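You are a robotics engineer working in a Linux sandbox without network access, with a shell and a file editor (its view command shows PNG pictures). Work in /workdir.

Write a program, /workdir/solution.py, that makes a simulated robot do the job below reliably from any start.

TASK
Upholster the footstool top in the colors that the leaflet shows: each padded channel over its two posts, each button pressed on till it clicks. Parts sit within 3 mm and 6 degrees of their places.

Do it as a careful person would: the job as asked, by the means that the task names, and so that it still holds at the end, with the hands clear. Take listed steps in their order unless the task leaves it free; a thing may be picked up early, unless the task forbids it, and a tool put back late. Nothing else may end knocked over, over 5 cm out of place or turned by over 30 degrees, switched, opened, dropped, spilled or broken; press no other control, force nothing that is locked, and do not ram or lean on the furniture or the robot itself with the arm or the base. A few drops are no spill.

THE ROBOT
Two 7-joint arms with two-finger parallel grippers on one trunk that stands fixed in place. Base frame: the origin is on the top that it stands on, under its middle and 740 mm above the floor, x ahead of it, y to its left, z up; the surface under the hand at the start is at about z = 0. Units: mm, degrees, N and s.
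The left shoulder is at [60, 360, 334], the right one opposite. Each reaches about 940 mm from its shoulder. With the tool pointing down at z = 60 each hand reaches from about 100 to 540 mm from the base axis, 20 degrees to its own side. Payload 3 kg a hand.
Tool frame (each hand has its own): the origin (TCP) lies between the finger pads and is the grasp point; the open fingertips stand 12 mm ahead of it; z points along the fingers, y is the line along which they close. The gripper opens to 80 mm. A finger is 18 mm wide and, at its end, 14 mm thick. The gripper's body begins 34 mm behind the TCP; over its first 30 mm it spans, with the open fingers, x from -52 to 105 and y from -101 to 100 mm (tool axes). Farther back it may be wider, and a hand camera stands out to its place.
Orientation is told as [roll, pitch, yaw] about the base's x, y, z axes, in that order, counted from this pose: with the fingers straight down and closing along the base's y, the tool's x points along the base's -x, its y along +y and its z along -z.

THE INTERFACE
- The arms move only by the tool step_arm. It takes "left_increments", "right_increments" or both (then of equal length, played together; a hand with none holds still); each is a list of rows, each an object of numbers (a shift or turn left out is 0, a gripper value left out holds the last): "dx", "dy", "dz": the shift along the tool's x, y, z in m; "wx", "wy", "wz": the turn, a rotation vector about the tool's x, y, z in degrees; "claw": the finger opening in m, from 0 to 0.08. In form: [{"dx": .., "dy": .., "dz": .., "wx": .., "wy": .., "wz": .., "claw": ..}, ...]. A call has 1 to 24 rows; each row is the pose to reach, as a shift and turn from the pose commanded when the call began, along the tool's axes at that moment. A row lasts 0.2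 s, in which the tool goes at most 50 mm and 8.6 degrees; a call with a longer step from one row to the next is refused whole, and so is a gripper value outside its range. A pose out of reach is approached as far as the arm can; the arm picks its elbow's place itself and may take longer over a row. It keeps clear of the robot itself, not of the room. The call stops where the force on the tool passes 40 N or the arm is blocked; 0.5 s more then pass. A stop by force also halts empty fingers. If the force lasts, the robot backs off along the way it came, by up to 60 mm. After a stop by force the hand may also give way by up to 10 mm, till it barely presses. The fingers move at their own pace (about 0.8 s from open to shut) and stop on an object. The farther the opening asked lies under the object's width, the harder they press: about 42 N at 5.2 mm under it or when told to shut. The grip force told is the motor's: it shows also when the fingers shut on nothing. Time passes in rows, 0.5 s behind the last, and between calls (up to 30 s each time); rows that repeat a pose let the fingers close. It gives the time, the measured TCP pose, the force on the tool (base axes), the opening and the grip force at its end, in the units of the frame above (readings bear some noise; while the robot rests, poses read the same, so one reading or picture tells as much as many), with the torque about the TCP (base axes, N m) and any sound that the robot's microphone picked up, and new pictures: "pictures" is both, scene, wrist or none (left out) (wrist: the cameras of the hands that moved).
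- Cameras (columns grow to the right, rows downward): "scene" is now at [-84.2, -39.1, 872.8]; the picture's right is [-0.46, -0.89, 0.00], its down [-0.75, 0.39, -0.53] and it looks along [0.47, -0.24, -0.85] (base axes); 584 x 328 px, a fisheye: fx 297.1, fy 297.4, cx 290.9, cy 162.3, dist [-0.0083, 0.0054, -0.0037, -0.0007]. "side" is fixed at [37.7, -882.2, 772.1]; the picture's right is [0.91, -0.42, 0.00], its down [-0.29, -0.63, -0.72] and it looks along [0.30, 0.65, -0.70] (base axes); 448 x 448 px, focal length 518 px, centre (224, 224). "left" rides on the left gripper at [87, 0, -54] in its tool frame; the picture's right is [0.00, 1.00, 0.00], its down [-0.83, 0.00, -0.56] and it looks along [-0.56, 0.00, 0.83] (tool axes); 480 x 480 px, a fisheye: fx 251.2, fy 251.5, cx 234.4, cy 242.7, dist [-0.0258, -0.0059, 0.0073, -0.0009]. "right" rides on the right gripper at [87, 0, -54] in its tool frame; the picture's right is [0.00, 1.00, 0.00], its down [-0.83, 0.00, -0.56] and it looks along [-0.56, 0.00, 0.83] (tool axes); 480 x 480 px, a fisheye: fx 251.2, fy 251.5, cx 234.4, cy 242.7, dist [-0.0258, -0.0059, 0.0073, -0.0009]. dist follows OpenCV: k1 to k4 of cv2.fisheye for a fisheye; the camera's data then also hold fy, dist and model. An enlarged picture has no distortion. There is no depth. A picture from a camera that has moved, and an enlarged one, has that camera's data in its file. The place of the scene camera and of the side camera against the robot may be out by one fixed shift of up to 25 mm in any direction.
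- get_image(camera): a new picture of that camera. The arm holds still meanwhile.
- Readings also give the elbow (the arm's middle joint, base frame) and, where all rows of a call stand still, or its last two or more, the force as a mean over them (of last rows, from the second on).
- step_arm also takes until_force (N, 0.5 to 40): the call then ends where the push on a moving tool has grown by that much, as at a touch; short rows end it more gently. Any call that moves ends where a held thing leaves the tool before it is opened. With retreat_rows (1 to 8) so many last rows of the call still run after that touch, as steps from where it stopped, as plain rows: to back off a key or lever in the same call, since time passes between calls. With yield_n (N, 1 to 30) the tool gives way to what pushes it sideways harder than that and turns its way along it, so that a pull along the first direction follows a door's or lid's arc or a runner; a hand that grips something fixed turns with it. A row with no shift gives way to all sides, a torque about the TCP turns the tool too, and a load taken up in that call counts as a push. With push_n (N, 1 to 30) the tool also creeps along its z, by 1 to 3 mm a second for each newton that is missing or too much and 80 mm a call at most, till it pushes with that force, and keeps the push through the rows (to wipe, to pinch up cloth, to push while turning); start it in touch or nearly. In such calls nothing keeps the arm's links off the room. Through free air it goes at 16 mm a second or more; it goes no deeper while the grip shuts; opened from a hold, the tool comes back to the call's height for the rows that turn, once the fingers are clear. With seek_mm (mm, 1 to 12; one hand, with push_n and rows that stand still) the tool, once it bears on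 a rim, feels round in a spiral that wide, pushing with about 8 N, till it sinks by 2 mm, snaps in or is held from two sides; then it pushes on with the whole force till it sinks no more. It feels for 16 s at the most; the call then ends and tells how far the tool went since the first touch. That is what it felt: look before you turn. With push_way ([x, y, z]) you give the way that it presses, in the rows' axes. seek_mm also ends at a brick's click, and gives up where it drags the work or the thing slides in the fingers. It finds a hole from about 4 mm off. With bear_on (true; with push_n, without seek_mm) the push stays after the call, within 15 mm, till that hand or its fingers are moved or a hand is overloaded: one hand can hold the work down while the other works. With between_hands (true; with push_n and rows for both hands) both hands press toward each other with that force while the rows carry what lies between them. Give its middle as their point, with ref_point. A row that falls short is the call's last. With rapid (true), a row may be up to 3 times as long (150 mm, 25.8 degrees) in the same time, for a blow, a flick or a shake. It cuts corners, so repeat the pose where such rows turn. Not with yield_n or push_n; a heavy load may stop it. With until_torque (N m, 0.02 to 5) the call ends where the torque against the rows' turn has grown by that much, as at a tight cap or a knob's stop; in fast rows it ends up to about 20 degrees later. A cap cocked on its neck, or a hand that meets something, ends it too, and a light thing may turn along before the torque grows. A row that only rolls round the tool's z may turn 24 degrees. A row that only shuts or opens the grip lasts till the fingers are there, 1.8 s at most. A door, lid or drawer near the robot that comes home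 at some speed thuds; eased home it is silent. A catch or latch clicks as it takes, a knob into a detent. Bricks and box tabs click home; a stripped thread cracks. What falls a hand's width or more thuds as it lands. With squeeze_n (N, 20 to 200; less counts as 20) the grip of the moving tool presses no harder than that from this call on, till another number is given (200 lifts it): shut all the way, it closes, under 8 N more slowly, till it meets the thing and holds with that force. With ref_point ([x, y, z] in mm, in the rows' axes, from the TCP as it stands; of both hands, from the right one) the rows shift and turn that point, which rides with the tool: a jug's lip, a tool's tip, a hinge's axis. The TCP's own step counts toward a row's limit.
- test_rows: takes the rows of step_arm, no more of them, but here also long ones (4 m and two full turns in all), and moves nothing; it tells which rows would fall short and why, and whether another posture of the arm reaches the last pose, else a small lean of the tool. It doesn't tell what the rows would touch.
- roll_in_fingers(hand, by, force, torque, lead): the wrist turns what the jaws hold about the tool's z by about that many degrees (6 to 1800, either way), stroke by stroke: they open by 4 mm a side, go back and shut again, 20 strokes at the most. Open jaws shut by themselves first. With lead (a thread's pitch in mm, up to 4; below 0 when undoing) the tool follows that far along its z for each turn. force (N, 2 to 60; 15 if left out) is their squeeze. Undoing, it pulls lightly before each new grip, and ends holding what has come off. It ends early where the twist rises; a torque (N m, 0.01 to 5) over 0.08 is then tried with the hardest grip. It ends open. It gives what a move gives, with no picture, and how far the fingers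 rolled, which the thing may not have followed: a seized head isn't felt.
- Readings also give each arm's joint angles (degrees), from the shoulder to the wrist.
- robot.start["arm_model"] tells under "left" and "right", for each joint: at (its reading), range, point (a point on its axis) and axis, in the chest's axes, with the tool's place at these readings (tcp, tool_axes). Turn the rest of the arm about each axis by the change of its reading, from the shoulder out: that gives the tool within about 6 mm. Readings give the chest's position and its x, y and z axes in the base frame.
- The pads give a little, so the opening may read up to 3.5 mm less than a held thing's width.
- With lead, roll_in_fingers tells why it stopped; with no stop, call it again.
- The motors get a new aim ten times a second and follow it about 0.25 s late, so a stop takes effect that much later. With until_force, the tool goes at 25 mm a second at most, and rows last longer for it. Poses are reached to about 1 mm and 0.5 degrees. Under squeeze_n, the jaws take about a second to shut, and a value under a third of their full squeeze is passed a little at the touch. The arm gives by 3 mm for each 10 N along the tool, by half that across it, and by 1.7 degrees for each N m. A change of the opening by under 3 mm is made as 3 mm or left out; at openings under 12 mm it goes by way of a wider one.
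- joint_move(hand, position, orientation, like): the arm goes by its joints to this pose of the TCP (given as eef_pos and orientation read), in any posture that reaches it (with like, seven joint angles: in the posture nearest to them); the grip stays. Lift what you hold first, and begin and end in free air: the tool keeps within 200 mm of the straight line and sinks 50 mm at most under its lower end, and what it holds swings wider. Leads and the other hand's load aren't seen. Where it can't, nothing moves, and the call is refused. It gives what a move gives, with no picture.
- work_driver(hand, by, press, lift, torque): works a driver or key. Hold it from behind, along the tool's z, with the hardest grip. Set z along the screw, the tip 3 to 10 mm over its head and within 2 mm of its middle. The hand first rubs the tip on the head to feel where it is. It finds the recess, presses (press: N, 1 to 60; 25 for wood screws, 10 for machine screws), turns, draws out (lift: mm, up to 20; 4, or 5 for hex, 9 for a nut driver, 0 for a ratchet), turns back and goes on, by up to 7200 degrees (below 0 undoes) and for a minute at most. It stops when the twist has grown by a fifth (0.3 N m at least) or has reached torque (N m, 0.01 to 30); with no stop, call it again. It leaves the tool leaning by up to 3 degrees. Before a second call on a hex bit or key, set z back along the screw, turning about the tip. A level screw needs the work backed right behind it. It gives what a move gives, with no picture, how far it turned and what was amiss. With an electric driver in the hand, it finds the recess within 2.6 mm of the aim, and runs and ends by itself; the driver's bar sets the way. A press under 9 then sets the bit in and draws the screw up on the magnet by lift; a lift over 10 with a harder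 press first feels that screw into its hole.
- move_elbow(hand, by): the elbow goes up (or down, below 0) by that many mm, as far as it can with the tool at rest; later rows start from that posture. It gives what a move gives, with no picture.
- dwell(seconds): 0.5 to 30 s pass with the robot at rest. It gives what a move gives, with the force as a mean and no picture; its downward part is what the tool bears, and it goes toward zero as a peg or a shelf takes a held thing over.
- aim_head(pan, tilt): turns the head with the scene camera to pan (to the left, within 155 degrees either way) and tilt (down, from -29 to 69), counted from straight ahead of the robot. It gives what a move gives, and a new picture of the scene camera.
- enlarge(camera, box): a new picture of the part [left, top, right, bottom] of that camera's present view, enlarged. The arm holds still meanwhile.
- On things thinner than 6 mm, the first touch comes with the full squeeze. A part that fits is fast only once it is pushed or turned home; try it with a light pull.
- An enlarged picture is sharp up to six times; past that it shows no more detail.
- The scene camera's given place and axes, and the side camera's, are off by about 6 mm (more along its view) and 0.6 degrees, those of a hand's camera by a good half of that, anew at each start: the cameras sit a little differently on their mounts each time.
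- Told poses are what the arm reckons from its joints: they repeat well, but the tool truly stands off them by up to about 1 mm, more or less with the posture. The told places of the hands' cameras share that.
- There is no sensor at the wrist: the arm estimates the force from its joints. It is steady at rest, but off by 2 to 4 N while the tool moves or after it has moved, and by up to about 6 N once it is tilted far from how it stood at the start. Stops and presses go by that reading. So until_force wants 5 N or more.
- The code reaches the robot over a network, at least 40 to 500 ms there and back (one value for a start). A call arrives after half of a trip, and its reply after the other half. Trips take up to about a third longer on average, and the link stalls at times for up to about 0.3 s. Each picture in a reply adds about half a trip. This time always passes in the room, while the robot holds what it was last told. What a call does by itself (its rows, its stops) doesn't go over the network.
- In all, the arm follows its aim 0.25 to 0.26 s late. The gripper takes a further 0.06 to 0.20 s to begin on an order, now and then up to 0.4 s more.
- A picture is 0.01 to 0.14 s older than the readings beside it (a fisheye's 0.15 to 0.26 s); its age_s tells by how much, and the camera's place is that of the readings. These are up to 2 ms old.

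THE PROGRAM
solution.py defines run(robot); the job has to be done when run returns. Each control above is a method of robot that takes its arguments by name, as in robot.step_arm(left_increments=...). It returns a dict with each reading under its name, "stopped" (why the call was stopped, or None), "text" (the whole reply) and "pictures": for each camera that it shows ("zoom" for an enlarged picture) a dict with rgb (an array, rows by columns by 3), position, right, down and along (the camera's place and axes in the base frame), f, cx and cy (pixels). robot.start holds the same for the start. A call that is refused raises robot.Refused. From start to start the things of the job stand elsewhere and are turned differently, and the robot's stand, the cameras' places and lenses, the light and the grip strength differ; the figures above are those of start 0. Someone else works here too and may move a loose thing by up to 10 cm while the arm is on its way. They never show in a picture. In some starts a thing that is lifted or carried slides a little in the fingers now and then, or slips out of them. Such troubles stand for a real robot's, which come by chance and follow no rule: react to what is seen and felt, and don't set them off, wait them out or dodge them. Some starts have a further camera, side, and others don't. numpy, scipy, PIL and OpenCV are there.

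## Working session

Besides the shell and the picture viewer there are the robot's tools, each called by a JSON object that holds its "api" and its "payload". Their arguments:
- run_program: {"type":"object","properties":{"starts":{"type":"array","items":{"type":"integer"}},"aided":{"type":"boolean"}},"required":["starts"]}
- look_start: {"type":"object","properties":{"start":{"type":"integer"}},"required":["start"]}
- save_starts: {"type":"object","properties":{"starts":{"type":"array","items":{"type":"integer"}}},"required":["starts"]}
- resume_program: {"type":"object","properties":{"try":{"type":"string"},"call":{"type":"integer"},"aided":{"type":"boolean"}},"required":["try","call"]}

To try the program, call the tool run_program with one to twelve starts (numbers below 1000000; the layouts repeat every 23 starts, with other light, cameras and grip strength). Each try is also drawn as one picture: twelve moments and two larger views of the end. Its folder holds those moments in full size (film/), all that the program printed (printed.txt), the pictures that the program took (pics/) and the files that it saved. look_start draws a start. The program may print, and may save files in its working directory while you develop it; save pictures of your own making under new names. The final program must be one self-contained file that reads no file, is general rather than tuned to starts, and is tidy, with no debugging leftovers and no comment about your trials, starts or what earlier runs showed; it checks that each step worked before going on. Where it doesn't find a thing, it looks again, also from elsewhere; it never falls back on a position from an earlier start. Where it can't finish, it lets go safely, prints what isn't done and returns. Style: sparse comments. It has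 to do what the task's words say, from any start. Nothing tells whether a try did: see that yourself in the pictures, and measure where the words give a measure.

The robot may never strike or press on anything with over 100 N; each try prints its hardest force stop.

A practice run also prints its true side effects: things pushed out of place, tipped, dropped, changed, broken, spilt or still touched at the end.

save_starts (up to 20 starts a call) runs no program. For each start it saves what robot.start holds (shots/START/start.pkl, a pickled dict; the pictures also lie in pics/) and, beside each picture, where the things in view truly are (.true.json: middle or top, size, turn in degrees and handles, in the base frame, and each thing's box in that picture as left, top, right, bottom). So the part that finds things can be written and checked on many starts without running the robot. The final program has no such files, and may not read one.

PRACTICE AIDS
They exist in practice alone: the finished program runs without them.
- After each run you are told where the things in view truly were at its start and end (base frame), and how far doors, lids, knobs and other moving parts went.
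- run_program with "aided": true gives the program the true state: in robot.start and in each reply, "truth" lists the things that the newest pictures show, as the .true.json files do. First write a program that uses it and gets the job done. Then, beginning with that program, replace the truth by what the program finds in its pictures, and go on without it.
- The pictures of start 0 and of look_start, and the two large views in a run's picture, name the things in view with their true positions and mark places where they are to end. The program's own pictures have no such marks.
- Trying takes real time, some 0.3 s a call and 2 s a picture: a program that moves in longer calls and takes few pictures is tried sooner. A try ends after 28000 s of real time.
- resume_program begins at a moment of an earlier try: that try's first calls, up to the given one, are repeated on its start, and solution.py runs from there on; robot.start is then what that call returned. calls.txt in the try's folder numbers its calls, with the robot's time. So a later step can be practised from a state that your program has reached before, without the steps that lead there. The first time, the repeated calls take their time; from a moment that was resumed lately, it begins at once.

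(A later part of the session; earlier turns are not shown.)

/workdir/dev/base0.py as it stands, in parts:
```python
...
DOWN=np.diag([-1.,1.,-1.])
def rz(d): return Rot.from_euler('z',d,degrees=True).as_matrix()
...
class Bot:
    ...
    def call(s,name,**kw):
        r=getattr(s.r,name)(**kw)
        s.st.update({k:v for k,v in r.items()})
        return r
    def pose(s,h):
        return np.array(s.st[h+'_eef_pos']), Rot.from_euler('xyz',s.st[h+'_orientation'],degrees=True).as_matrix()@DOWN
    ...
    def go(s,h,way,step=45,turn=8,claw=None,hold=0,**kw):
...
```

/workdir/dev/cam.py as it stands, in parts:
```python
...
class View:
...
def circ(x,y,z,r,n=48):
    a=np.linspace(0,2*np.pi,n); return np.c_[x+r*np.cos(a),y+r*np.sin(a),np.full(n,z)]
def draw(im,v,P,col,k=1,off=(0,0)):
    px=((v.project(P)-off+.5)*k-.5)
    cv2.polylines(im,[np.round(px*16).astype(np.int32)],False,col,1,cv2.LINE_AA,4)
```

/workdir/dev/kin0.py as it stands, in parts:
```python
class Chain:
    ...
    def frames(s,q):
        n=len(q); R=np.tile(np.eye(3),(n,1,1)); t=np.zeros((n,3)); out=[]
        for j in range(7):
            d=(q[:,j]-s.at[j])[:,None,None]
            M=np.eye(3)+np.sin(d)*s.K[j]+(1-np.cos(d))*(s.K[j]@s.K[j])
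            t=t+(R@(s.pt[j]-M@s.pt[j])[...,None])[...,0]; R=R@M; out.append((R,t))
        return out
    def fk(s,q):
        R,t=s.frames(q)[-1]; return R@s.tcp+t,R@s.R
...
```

{"api": "resume_program", "payload": {"try": "runs/007_start20", "call": 61, "aided": true}}

```text
start 20: the program ran to its end; ended at 104 s after 25 calls; force stops 0; side effects: none; picture: runs/008_start20/film.png
truly, at the start (base frame, mm): footstool board middle [274.0, -26.0, 25.0], turned -2.0 degrees; padded channel middle [481.0, 404.0, 16.0], turned -118.0 degrees; padded channel middle [423.0, 202.0, 16.0], turned -177.0 degrees; padded channel middle [527.0, -407.0, 16.0], turned 6.0 degrees; padded channel middle [289.0, -340.0, 16.0], turned 21.0 degrees; covered button middle [542.0, 261.0, 7.0], turned -89.0 degrees; covered button middle [361.0, 123.0, 7.0], turned 12.0 degrees; covered button middle [342.0, 446.0, 7.0], turned 126.0 degrees; covered button middle [341.0, 239.0, 7.0], turned 80.0 degrees; covered button middle [433.0, -246.0, 7.0], turned 77.0 degrees; covered button middle [446.0, -98.0, 7.0], turned -38.0 degrees; covered button middle [438.0, -348.0, 7.0], turned 45.0 degrees; covered button middle [286.0, -169.0, 7.0], turned 53.0 degrees; leaflet middle [616.0, -2.0, 133.0], turned -89.0 degrees; wiring chart middle [861.0, 0.0, 195.0], turned 90.0 degrees
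truly, at the end (base frame, mm): footstool board middle [275.0, -25.0, 25.0], turned -2.0 degrees; padded channel middle [481.0, 404.0, 16.0], turned -118.0 degrees; padded channel middle [423.0, 202.0, 16.0], turned -177.0 degrees; padded channel middle [303.0, -28.0, 30.0], turned -2.0 degrees; padded channel middle [289.0, -340.0, 16.0], turned 21.0 degrees; covered button middle [542.0, 261.0, 7.0], turned -89.0 degrees; covered button middle [361.0, 123.0, 7.0], turned 12.0 degrees; covered button middle [342.0, 446.0, 7.0], turned 126.0 degrees; covered button middle [341.0, 239.0, 7.0], turned 80.0 degrees; covered button middle [433.0, -246.0, 7.0], turned 77.0 degrees; covered button middle [304.0, 15.0, 50.0], turned -29.0 degrees; covered button middle [438.0, -348.0, 7.0], turned 45.0 degrees; covered button middle [286.0, -169.0, 7.0], turned 53.0 degrees; leaflet middle [616.0, -2.0, 133.0], turned -89.0 degrees
2.0, 57.0]}
20 [304.0, 15.0, 69.3] [0.1, -3.0, 18.3]
    [] ['stopped', 'text', 'time', 'chest position', 'chest axes', 'head pan, tilt', 'truth', 'pictures']
    {'name': 'covered button', 'centre': [303.0, 15.0, 50.0], 'size': [26.0, 26.0, 14.0], 'yaw': -29.0, 'tilt': 0, 'foot_top_z': [42.0, 57.0]}
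25 [304.0, 15.3, 69.3] [-0.9, -4.2, 23.7]
    [] ['stopped', 'text', 'time', 'chest position', 'chest axes', 'head pan, tilt', 'truth', 'pictures']
    {'name': 'covered button', 'centre': [303.0, 15.0, 50.0], 'size': [26.0, 26.0, 14.0], 'yaw': -29.0, 'tilt': 0, 'foot_top_z': [42.0, 57.0]}
30 [304.1, 15.5, 69.3] [-1.7, -6.1, 27.9]
    [] ['stopped', 'text', 'time', 'chest position', 'chest axes', 'head pan, tilt', 'truth', 'pictures']
    {'name': 'covered button', 'centre': [303.0, 15.0, 50.0], 'size': [26.0, 26.0, 14.0], 'yaw': -29.0, 'tilt': 0, 'foot_top_z': [42.0, 57.0]}
right -> [303.1  14.2 100. ] [302.2, 12.8, 88.7] [0.0, 0.4, 45.1] [0.4, 0.7, 1.1] 0.0 [26.0, 13.6, 28.0, 147.1, -17.1, 22.1, 24.2] 90.8
    [] ['stopped', 'text', 'time', 'chest position', 'chest axes', 'head pan, tilt', 'truth', 'pictures']
    {'name': 'covered button', 'centre': [303.0, 15.0, 50.0], 'size': [26.0, 26.0, 14.0], 'yaw': -29.0, 'tilt': 0, 'foot_top_z': [43.0, 57.0]}
right -> [303.1  14.2  85. ] [303.3, 14.1, 85.9] [0.3, -0.1, 44.6] [0.4, 0.4, 0.5] 44.7 [26.3, 14.3, 27.5, 147.0, -17.7, 21.1, 25.0] 92.9
right -> [303.1  14.2  60. ] [303.6, 14.5, 59.5] [-0.1, 0.4, 45.2] [0.1, -0.7, 1.6] 44.7 [29.7, 19.1, 23.0, 145.5, -23.6, 18.7, 28.9] 95.2
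right -> [303.1  14.2  60. ] [303.2, 14.7, 60.7] [-0.1, -0.4, 44.7] [1.3, 0.9, 1.7] 24.1 [30.3, 18.7, 22.4, 145.9, -24.2, 17.8, 30.0] 97.0
right -> [303.1  14.2  70. ] [302.7, 13.5, 68.7] [0.2, 0.0, 45.1] [-0.8, -0.3, -2.5] 24.1 [28.4, 17.3, 24.5, 146.4, -21.7, 18.9, 27.5] 99.7
    [] ['stopped', 'text', 'time', 'chest position', 'chest axes', 'head pan, tilt', 'truth', 'pictures']
    {'name': 'covered button', 'centre': [303.0, 14.0, 57.0], 'size': [26.0, 26.0, 14.0], 'yaw': -29.0, 'tilt': 2, 'foot_top_z': [50.0, 65.0]}
right -> [302.7  13.5  68.7] [302.9, 13.8, 68.4] [0.2, 0.3, 45.1] [-1.1, -0.2, 1.8] 45.1 [28.3, 17.4, 24.7, 146.2, -21.4, 19.4, 27.2] 102.4
right -> [303.1  14.2 100. ] [302.4, 13.7, 101.2] [-0.2, -0.1, 45.1] [-0.3, -0.3, 0.1] 45.1 [25.0, 11.4, 29.5, 147.5, -14.8, 23.2, 22.6] 103.3
    {'name': 'covered button', 'centre': [304.0, 15.0, 50.0], 'size': [26.0, 26.0, 14.0], 'yaw': -29.0, 'tilt': 0, 'foot_top_z': [43.0, 57.0]}
```

```bash
cd /workdir; d=$(ls -d runs/* | tail -1); cut -c1-300 $d/printed.txt | head -20
```

```text
right -> [303.1  14.2  85. ] [303.1, 14.2, 85.5] [0.0, -0.1, 45.1] [0.0, -0.9, 2.4] 0.0 [26.6, 14.4, 27.2, 146.9, -18.5, 21.1, 25.3] 69.6
STOP stopped in row 10 (right hand): the force on the tool changed by as much as was asked; the commanded pose now lies on the row's line, as far along as the tool got
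right -> [303.1  14.2  60. ] [303.8, 14.9, 69.9] [0.0, -0.1, 45.1] [1.4, 0.0, -0.7] 0.0 [28.5, 17.2, 24.5, 146.1, -21.9, 19.3, 27.8] 72.4
    ['heard: snap', "stopped in row 10 (right hand): the force on the tool changed by as much as was asked; the commanded pose now lies on the row's line, as far along as the tool got"] ['stopped', 'text', 'time', 'chest position', 'chest axes', 'head pan, tilt', 'heard', 'stopped in row 10 (right h
    {'name': 'covered button', 'centre': [303.0, 15.0, 50.0], 'size': [26.0, 26.0, 14.0], 'yaw': -29.0, 'tilt': 0, 'foot_top_z': [43.0, 57.0]}
8 [303.6, 14.5, 69.4] [-0.8, -4.2, 11.4]
    [] ['stopped', 'text', 'time', 'chest position', 'chest axes', 'head pan, tilt', 'truth', 'pictures']
    {'name': 'covered button', 'centre': [303.0, 15.0, 50.0], 'size': [26.0, 26.0, 14.0], 'yaw': -29.0, 'tilt': 0, 'foot_top_z': [43.0, 57.0]}
12 [303.8, 14.7, 69.3] [-0.9, -3.3, 11.3]
    [] ['stopped', 'text', 'time', 'chest position', 'chest axes', 'head pan, tilt', 'truth', 'pictures']
    {'name': 'covered button', 'centre': [303.0, 15.0, 50.0], 'size': [26.0, 26.0, 14.0], 'yaw': -29.0, 'tilt': 0, 'foot_top_z': [42.0, 57.0]}
16 [304.0, 14.9, 69.3] [0.8, -2.1, 15.7]
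    [] ['stopped', 'text', 'time', 'chest position', 'chest axes', 'head pan, tilt', 'truth', 'pictures']
    {'name': 'covered button', 'centre': [303.0, 15.0, 50.0], 'size': [26.0, 26.0, 14.0], 'yaw': -29.0, 'tilt': 0, 'foot_top_z': [42.0, 57.0]}
20 [304.0, 15.0, 69.3] [0.1, -3.0, 18.3]
    [] ['stopped', 'text', 'time', 'chest position', 'chest axes', 'head pan, tilt', 'truth', 'pictures']
    {'name': 'covered button', 'centre': [303.0, 15.0, 50.0], 'size': [26.0, 26.0, 14.0], 'yaw': -29.0, 'tilt': 0, 'foot_top_z': [42.0, 57.0]}
25 [304.0, 15.3, 69.3] [-0.9, -4.2, 23.7]
    [] ['stopped', 'text', 'time', 'chest position', 'chest axes', 'head pan, tilt', 'truth', 'pictures']
    {'name': 'covered button', 'centre': [303.0, 15.0, 50.0], 'size': [26.0, 26.0, 14.0], 'yaw': -29.0, 'tilt': 0, 'foot_top_z': [42.0, 57.0]}
```

```bash
cd /workdir; grep -E " (21.8|51.5) s" runs/007_start20/calls.txt; cat dev/base0.py > solution.py; cat >> solution.py <<'E'
def tr(b):
    r=b.call('get_image',camera='right')
    return [(t['name'][:9],t['centre'],t['tilt']) for t in r['truth'] if np.hypot(t['centre'][0]-290,t['centre'][1])<60]
def run(robot):
    b=Bot(robot); h='right'
    button=robot.start['right_gripper_width']<40
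    c=np.array([273.4,-26.3,0])+rz(-2.44)@[28,41.7*button,0]
    yaw,z0,z1=(45,72,60) if button else (87.56,88,66)
    import io,contextlib
    for off in [(0,0),(1.5,0),(-1.5,0),(0,1.5),(0,-1.5),(2.5,0),(-2.5,0),(0,2.5),(0,-2.5),(3.5,0),(-3.5,0),(0,3.5),(0,-3.5),(5,0),(-5,0)]:
        with contextlib.redirect_stdout(io.StringIO()):
            q=c+[*off,0]
            b.go(h,[(q+[0,0,z0],yaw)],hold=1); b.go(h,[(q+[0,0,z0],yaw)],hold=1); p0=b.pose(h)[0]
            r=b.go(h,[(np.r_[p0[:2],z1],b.pose(h)[1])],step=1.5,until_force=7); p1=b.pose(h)[0]
            t=tr(b)
            b.go(h,[(p1+[0,0,14 if button else 20],yaw)])
        print(off,np.round(p0-c,1),np.round(p1-c,1),bool(r['stopped']),r['right_contact_force'],r.get('heard'),t)
E
```

```text
17 21.8 s step_arm
44 51.5 s step_arm
```

{"api": "resume_program", "payload": {"try": "runs/007_start20", "call": 17, "aided": true}}

```text
start 20: the program ran to its end; ended at 129 s after 75 calls; force stops 0; side effects: none; picture: runs/009_start20/film.png
truly, at the start (base frame, mm): footstool board middle [274.0, -26.0, 25.0], turned -2.0 degrees; padded channel middle [481.0, 404.0, 16.0], turned -118.0 degrees; padded channel middle [423.0, 202.0, 16.0], turned -177.0 degrees; padded channel middle [527.0, -407.0, 16.0], turned 6.0 degrees; padded channel middle [289.0, -340.0, 16.0], turned 21.0 degrees; covered button middle [542.0, 261.0, 7.0], turned -89.0 degrees; covered button middle [361.0, 123.0, 7.0], turned 12.0 degrees; covered button middle [342.0, 446.0, 7.0], turned 126.0 degrees; covered button middle [341.0, 239.0, 7.0], turned 80.0 degrees; covered button middle [433.0, -246.0, 7.0], turned 77.0 degrees; covered button middle [446.0, -98.0, 7.0], turned -38.0 degrees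; covered button middle [438.0, -348.0, 7.0], turned 45.0 degrees; covered button middle [286.0, -169.0, 7.0], turned 53.0 degrees; leaflet middle [616.0, -2.0, 133.0], turned -89.0 degrees; wiring chart middle [861.0, 0.0, 195.0], turned 90.0 degrees
truly, at the end (base frame, mm): footstool board middle [273.0, -26.0, 25.0], turned -2.0 degrees; padded channel middle [481.0, 404.0, 16.0], turned -118.0 degrees; padded channel middle [423.0, 202.0, 16.0], turned -177.0 degrees; padded channel middle [300.0, -28.0, 30.0], turned -2.0 degrees; padded channel middle [289.0, -340.0, 16.0], turned 21.0 degrees; covered button middle [542.0, 261.0, 7.0], turned -89.0 degrees; covered button middle [361.0, 123.0, 7.0], turned 12.0 degrees; covered button middle [342.0, 446.0, 7.0], turned 126.0 degrees; covered button middle [341.0, 239.0, 7.0], turned 80.0 degrees; covered button middle [433.0, -246.0, 7.0], turned 77.0 degrees; covered button middle [446.0, -98.0, 7.0], turned -38.0 degrees; covered button middle [438.0, -348.0, 7.0], turned 45.0 degrees; covered button middle [286.0, -169.0, 7.0], turned 53.0 degrees; leaflet middle [616.0, -2.0, 133.0], turned -89.0 degrees
(0, 0) [ 0.5  0.6 88.4] [ 0.5  0.1 66.6] False [-0.4, -0.3, -1.0] None [('footstool', [274.0, -26.0, 25.0], 0), ('padded ch', [301.0, -28.0, 52.0], 0)]
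(1.5, 0) [ 1.6  0.4 88.6] [ 1.7 -0.2 70.4] True [-0.4, -1.3, 1.0] None [('footstool', [274.0, -26.0, 25.0], 0), ('padded ch', [303.0, -28.0, 56.0], 0)]
(-1.5, 0) [-2.  -0.7 88.1] [-1.  -0.5 67.2] False [2.7, -0.4, 1.9] None [('footstool', [274.0, -26.0, 25.0], 0), ('padded ch', [300.0, -28.0, 53.0], 1)]
(0, 1.5) [-0.2  1.8 87.6] [-0.1  1.4 70.2] True [0.4, -0.8, 2.1] None [('footstool', [273.0, -26.0, 25.0], 0), ('padded ch', [301.0, -26.0, 56.0], 1)]
(0, -1.5) [-0.8 -1.7 87.4] [ 0.  -1.2 70.1] True [-0.8, 0.0, 1.3] None [('footstool', [273.0, -26.0, 25.0], 0), ('padded ch', [301.0, -29.0, 56.0], 1)]
(2.5, 0) [ 2.7  0.3 87.8] [ 2.3  0.6 77.5] True [0.2, 0.9, 1.3] None [('footstool', [273.0, -26.0, 25.0], 0), ('padded ch', [303.0, -27.0, 63.0], 0)]
(-2.5, 0) [-2.1  0.4 88.1] [-1.9  0.4 69.2] True [0.6, -0.9, 2.4] None [('footstool', [273.0, -26.0, 25.0], 0), ('padded ch', [299.0, -28.0, 55.0], 1)]
(0, 2.5) [ 0.3  2.8 88.2] [-0.2  2.8 83.2] True [-0.5, -1.1, -0.4] None [('footstool', [273.0, -26.0, 25.0], 0), ('padded ch', [300.0, -28.0, 30.0], 0)]
(0, -2.5) [ 0.9 -3.  87.4] [ 0.7 -2.6 67.1] False [-1.0, -1.1, 2.0] None [('footstool', [273.0, -26.0, 25.0], 0), ('padded ch', [300.0, -28.0, 30.0], 0)]
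(3.5, 0) [ 3.3  0.3 88.3] [ 3.3  0.4 65.4] False [-0.2, -0.6, 1.1] None [('footstool', [273.0, -26.0, 25.0], 0), ('padded ch', [300.0, -28.0, 30.0], 0)]
(-3.5, 0) [-3.7 -0.2 88.1] [-4.2  0.3 65.9] False [-1.6, 0.0, 1.6] None [('footstool', [273.0, -26.0, 25.0], 0), ('padded ch', [300.0, -28.0, 30.0], 0)]
(0, 3.5) [ 0.2  3.8 88.5] [-0.2  3.4 65.5] False [0.2, -1.0, 0.9] None [('footstool', [273.0, -26.0, 25.0], 0), ('padded ch', [300.0, -28.0, 30.0], 0)]
(0, -3.5) [ 0.3 -3.2 87.7] [ 0.  -3.7 66.9] False [-0.1, -1.3, 1.6] None [('footstool', [273.0, -26.0, 25.0], 0), ('padded ch', [300.0, -28.0, 30.0], 0)]
(5, 0) [ 5.4 -0.  88.1] [ 5.5  0.4 66.6] False [0.9, -0.6, 0.8] None [('footstool', [273.0, -26.0, 25.0], 0), ('padded ch', [300.0, -28.0, 30.0], 0)]
(-5, 0) [-5.8 -0.3 88.8] [-5.3  0.4 65.5] False [-1.3, -2.2, 0.6] None [('footstool', [273.0, -26.0, 25.0], 0), ('padded ch', [300.0, -28.0, 30.0], 0)]
```

{"api": "resume_program", "payload": {"try": "runs/007_start20", "call": 44, "aided": true}}

```text
start 20: the program ran to its end; ended at 142 s after 75 calls; force stops 0; side effects: fs teal button1 is still touched; picture: runs/010_start20/film.png
truly, at the start (base frame, mm): footstool board middle [274.0, -26.0, 25.0], turned -2.0 degrees; padded channel middle [481.0, 404.0, 16.0], turned -118.0 degrees; padded channel middle [423.0, 202.0, 16.0], turned -177.0 degrees; padded channel middle [527.0, -407.0, 16.0], turned 6.0 degrees; padded channel middle [289.0, -340.0, 16.0], turned 21.0 degrees; covered button middle [542.0, 261.0, 7.0], turned -89.0 degrees; covered button middle [361.0, 123.0, 7.0], turned 12.0 degrees; covered button middle [342.0, 446.0, 7.0], turned 126.0 degrees; covered button middle [341.0, 239.0, 7.0], turned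 80.0 degrees; covered button middle [433.0, -246.0, 7.0], turned 77.0 degrees; covered button middle [446.0, -98.0, 7.0], turned -38.0 degrees; covered button middle [438.0, -348.0, 7.0], turned 45.0 degrees; covered button middle [286.0, -169.0, 7.0], turned 53.0 degrees; leaflet middle [616.0, -2.0, 133.0], turned -89.0 degrees; wiring chart middle [861.0, 0.0, 195.0], turned 90.0 degrees
truly, at the end (base frame, mm): footstool board middle [274.0, -26.0, 25.0], turned -2.0 degrees; padded channel middle [481.0, 404.0, 16.0], turned -118.0 degrees; padded channel middle [423.0, 202.0, 16.0], turned -177.0 degrees; padded channel middle [302.0, -28.0, 30.0], turned -2.0 degrees; padded channel middle [289.0, -340.0, 16.0], turned 21.0 degrees; covered button middle [542.0, 261.0, 7.0], turned -89.0 degrees; covered button middle [361.0, 123.0, 7.0], turned 12.0 degrees; covered button middle [342.0, 446.0, 7.0], turned 126.0 degrees; covered button middle [341.0, 239.0, 7.0], turned 80.0 degrees; covered button middle [433.0, -246.0, 7.0], turned 77.0 degrees; covered button middle [298.0, 14.0, 70.0], turned -37.0 degrees; covered button middle [286.0, -169.0, 7.0], turned 53.0 degrees; leaflet middle [616.0, -2.0, 133.0], turned -89.0 degrees
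[304.0, 14.0, 55.0], 0)]
(-1.5, 0) [-0.6  0.1 71.6] [-0.3  0.6 61.5] False [-0.6, 0.0, 5.2] None [('footstool', [274.0, -26.0, 25.0], 0), ('padded ch', [302.0, -28.0, 30.0], 0), ('covered b', [302.0, 14.0, 54.0], 1)]
(0, 1.5) [-0.6  1.5 71.8] [-0.3  1.6 62.1] True [0.4, -1.7, 2.5] None [('footstool', [274.0, -26.0, 25.0], 0), ('padded ch', [302.0, -28.0, 30.0], 0), ('covered b', [302.0, 15.0, 55.0], 0)]
(0, -1.5) [ 0.7 -1.3 72. ] [ 0.8 -0.4 62.2] False [-1.5, 0.5, 4.0] None [('footstool', [274.0, -26.0, 25.0], 0), ('padded ch', [302.0, -28.0, 30.0], 0), ('covered b', [303.0, 13.0, 55.0], 1)]
(2.5, 0) [ 2.8  0.  71.9] [ 2.5  0.1 63.2] True [0.2, -0.6, 0.6] None [('footstool', [274.0, -26.0, 25.0], 0), ('padded ch', [302.0, -28.0, 30.0], 0), ('covered b', [305.0, 14.0, 56.0], 0)]
(-2.5, 0) [-2.5  0.4 71.8] [-1.6  0.7 62.8] True [0.3, 0.1, 1.0] None [('footstool', [274.0, -26.0, 25.0], 0), ('padded ch', [302.0, -28.0, 30.0], 0), ('covered b', [301.0, 14.0, 55.0], 1)]
(0, 2.5) [ 0.6  2.5 72.3] [ 0.1  2.3 62.6] True [-0.2, -0.6, 2.0] None [('footstool', [274.0, -26.0, 25.0], 0), ('padded ch', [302.0, -28.0, 30.0], 0), ('covered b', [303.0, 16.0, 55.0], 1)]
(0, -2.5) [-0.4 -2.5 71.8] [ 0.1 -2.6 64. ] True [-0.4, -1.2, 1.4] None [('footstool', [274.0, -26.0, 25.0], 0), ('padded ch', [302.0, -28.0, 30.0], 0), ('covered b', [303.0, 11.0, 57.0], 0)]
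(3.5, 0) [ 2.8  0.2 71.9] [ 2.9  0.  63.7] True [0.6, -0.5, 1.5] None [('footstool', [274.0, -26.0, 25.0], 0), ('padded ch', [302.0, -28.0, 30.0], 0), ('covered b', [305.0, 14.0, 56.0], 0)]
(-3.5, 0) [-3.3 -0.5 72.2] [-3.  -0.4 64. ] True [-0.6, 0.0, 0.3] None [('footstool', [274.0, -26.0, 25.0], 0), ('padded ch', [302.0, -28.0, 30.0], 0), ('covered b', [300.0, 13.0, 57.0], 1)]
(0, 3.5) [ 0.2  3.3 72.2] [-0.   3.7 64.1] True [0.2, -1.5, 1.8] None [('footstool', [274.0, -26.0, 25.0], 0), ('padded ch', [302.0, -28.0, 30.0], 0), ('covered b', [303.0, 17.0, 57.0], 1)]
(0, -3.5) [-0.3 -3.3 72.3] [-0.3 -3.1 63.9] True [1.3, -0.7, 1.1] None [('footstool', [274.0, -26.0, 25.0], 0), ('padded ch', [302.0, -28.0, 30.0], 0), ('covered b', [302.0, 11.0, 57.0], 1)]
(5, 0) [ 4.8  0.7 71.9] [ 4.7  0.5 64. ] True [-2.3, 0.4, 2.1] None [('footstool', [274.0, -26.0, 25.0], 0), ('padded ch', [302.0, -28.0, 30.0], 0), ('covered b', [307.0, 14.0, 57.0], 1)]
(-5, 0) [-4.9  0.5 72.1] [-4.9  0.6 63.8] True [0.6, 0.5, 1.6] None [('footstool', [274.0, -26.0, 25.0], 0), ('padded ch', [302.0, -28.0, 30.0], 0), ('covered b', [298.0, 14.0, 57.0], 1)]
```

```bash
cd /workdir; cat > dev/m2.py <<'E'
import sys; sys.path.insert(0,'/workdir/dev')
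from cam import *
exec(open('/workdir/dev/base0.py').read()); exec(open('/workdir/dev/kin0.py').read())
# link, x,y,z from shoulder at zero joints (right arm), r
LINKS=np.array([(0,0,0,-180,60),(0,0,0,-130,62),(0,0,-25,-75,62),(0,0,-30,0,62),(0,0,-75,0,60),
(1,0,30,0,62),(1,0,75,0,60),(1,0,25,70,60),(1,0,0,125,60),(1,0,0,175,60),
(2,0,0,220,60),(2,35,25,265,58),(2,82,20,316,56),(2,82,60,316,55),
(3,82,-20,316,56),(3,82,-60,316,55),(3,35,-25,370,56),(3,0,0,415,60),
(4,0,0,475,60),(4,0,45,520,50),(4,0,80,565,36),(4,0,88,605,36),(4,0,90,645,40),(4,0,75,700,56),(4,0,45,700,56),
(5,0,0,700,54),(5,-45,0,690,54),(5,-88,0,660,50),(5,-88,0,710,50)],float)
def spheres(c,q,side):
    F0=c.frames(np.zeros((1,7))); F=c.frames(q); out=[]
    for l,x,y,z,r in LINKS:
        l=int(l); P=c.pt[0]+[x,y*side,z]; P=F0[l][0][0].T@(P-F0[l][1][0]); out.append(F[l][0][0]@P+F[l][1][0])
    return np.array(out),LINKS[:,4]
def drawsph(im,v,P,r,k,off=(0,0),col=(0,0,255)):
    d=P-v.c; D=np.linalg.norm(d); d/=D; a=np.cross(d,[.1,.2,1]); a/=np.linalg.norm(a); b=np.cross(d,a); t=np.linspace(0,6.283,30)[:,None]
    if d@v.R[:,2]>.3: draw(im,v,P+r*(np.cos(t)*a+np.sin(t)*b),col,k,off)
def boxl(lo,hi):
    out=[]
    for ax in range(3):
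        o=[a for a in range(3) if a!=ax]
        for i in(lo,hi):
            for j in(lo,hi):
                p=np.zeros((8,3)); p[:,ax]=np.linspace(lo[ax],hi[ax],8); p[:,o[0]]=i[o[0]]; p[:,o[1]]=j[o[1]]; out.append(p)
    return out
if __name__=='__main__':
    out=[]
    for i in (22,5):
        st=pickle.load(open(f'/workdir/shots/{i}/start.pkl','rb')); v=View(st['pictures']['side']); im=cv2.resize(v.rgb[...,::-1],None,fx=1.5,fy=1.5)
        for h,s in(('left',-1),('right',1)):
            c=Chain(st['arm_model'][h],st['chest position'])
            if i==5: print(np.round(c.fk(np.zeros((1,7)))[0],1),np.round(c.fk(np.zeros((1,7)))[1],2))
            for P,r in zip(*spheres(c,c.at[None],s)): drawsph(im,v,P,r,1.5)
            for p in boxl((-154,-95,0),(72,95,10)): draw(im,v,p+[60,-360*s,0],(255,0,0),1.5)
        out.append(im)
    L=pickle.load(open('/workdir/runs/005_start20/log.pkl','rb')); o2=[]
    for k,box in((8,(0,20,160,180)),(11,(0,90,160,250)),(11,(320,130,480,290))):
        v=View(L[k]['pic']); im=cv2.resize(v.rgb[box[1]:box[3],box[0]:box[2],::-1],None,fx=2.8,fy=2.8,interpolation=cv2.INTER_CUBIC)
        for s in(-1,1):
            for p in boxl((-154,-95,0),(72,95,10))+[circ(0,0,140,58),circ(0,0,10,72),circ(0,0,70,65)]: draw(im,v,p+[60,-360*s,0],(255,0,0),2.8,box[:2])
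        o2.append(im)
    L=pickle.load(open('/workdir/runs/006_start20/log.pkl','rb')); o3=[]
    for k,box in((0,(170,230,330,390)),(2,(150,230,310,390)),(4,None)):
        v=View(L[k]['pic']); st=L[k]['st']; p,R=np.array(st['left_eef_pos']),Rot.from_euler('xyz',st['left_orientation'],degrees=True).as_matrix()@DOWN
        kk=2.8 if box else 448/480; box=box or(0,0,480,480)
        im=cv2.resize(v.rgb[box[1]:box[3],box[0]:box[2],::-1],(448,448),interpolation=cv2.INTER_CUBIC); w=st['left_gripper_width']/2
        for b in boxl((-22,-101,-100),(22,101,-34))+boxl((-52,-15,-72),(-35,15,-42))+boxl((80,-15,-78),(112,15,-45))+boxl((-9,w,-5),(9,w+14,12))+boxl((-11,w+12,-34),(11,w+26,-20))+[circ(0,0,-110,45),circ(0,0,-160,45)]: draw(im,v,b@R.T+p,(0,0,255),kk,box[:2])
        o3.append(im)
    cv2.imwrite('/workdir/v/a.png',np.vstack([np.hstack(out),np.hstack(o2),np.hstack(o3)]))
E
python3 dev/m2.py
```

```text
[[ -28.   359.8 1241. ]] [[[ 1.  0.  0.]
  [-0.  1. -0.]
  [-0.  0.  1.]]]
[[ -28.  -360.1 1240.9]] [[[ 1.  0.  0.]
  [-0.  1.  0.]
  [-0. -0.  1.]]]
```

View /workdir/v/a.png

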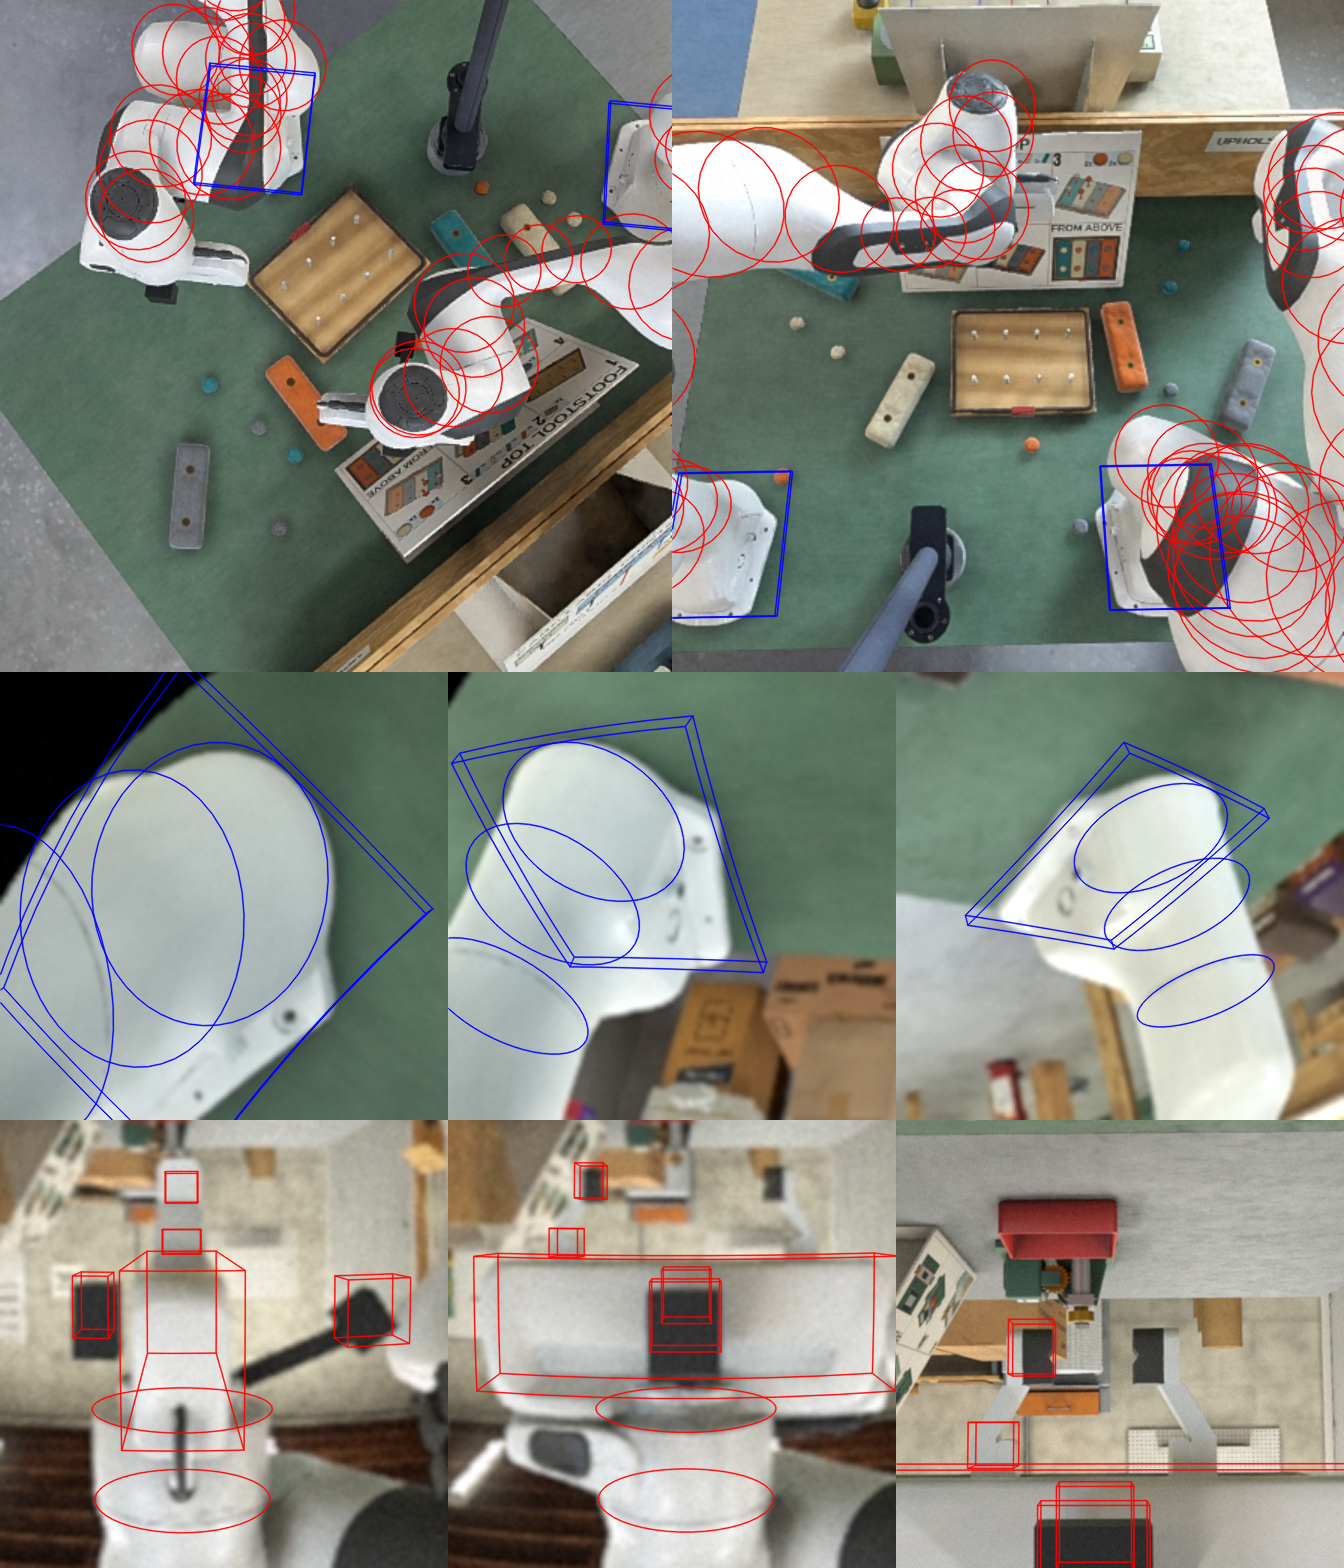

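```bash
cd /workdir; cat > dev/m3.py <<'E'
import sys; sys.path.insert(0,'/workdir/dev')
from m2 import *
out=[]
for run,k,box in(('006',0,(270,160,450,340)),('005',10,(250,150,450,350)),('005',13,(330,90,530,290)),('005',13,(10,60,210,260)),('005',14,(290,0,490,200)),('005',11,(280,150,480,350))):
    L=pickle.load(open(f'/workdir/runs/{run}_start20/log.pkl','rb')); v=View(L[k]['pic']); st=L[k]['st']; kk=480/(box[2]-box[0])
    im=cv2.resize(v.rgb[box[1]:box[3],box[0]:box[2],::-1],(480,480),interpolation=cv2.INTER_CUBIC)
    for h,s in(('left',-1),('right',1)):
        c=Chain(st['arm_model'][h],st['chest position'])
        for P,r,l in zip(*spheres(c,np.radians([st[h+'_joint angles']]),s),LINKS[:,0]):
            if l<3: drawsph(im,v,P,r,kk,box[:2],[(0,0,255),(255,0,0),(0,160,0)][int(l)])
    out.append(im)
cv2.imwrite('/workdir/v/a.png',np.vstack([np.hstack(out[:3]),np.hstack(out[3:])]))
E
python3 dev/m3.py
```

```text
(no output)
```

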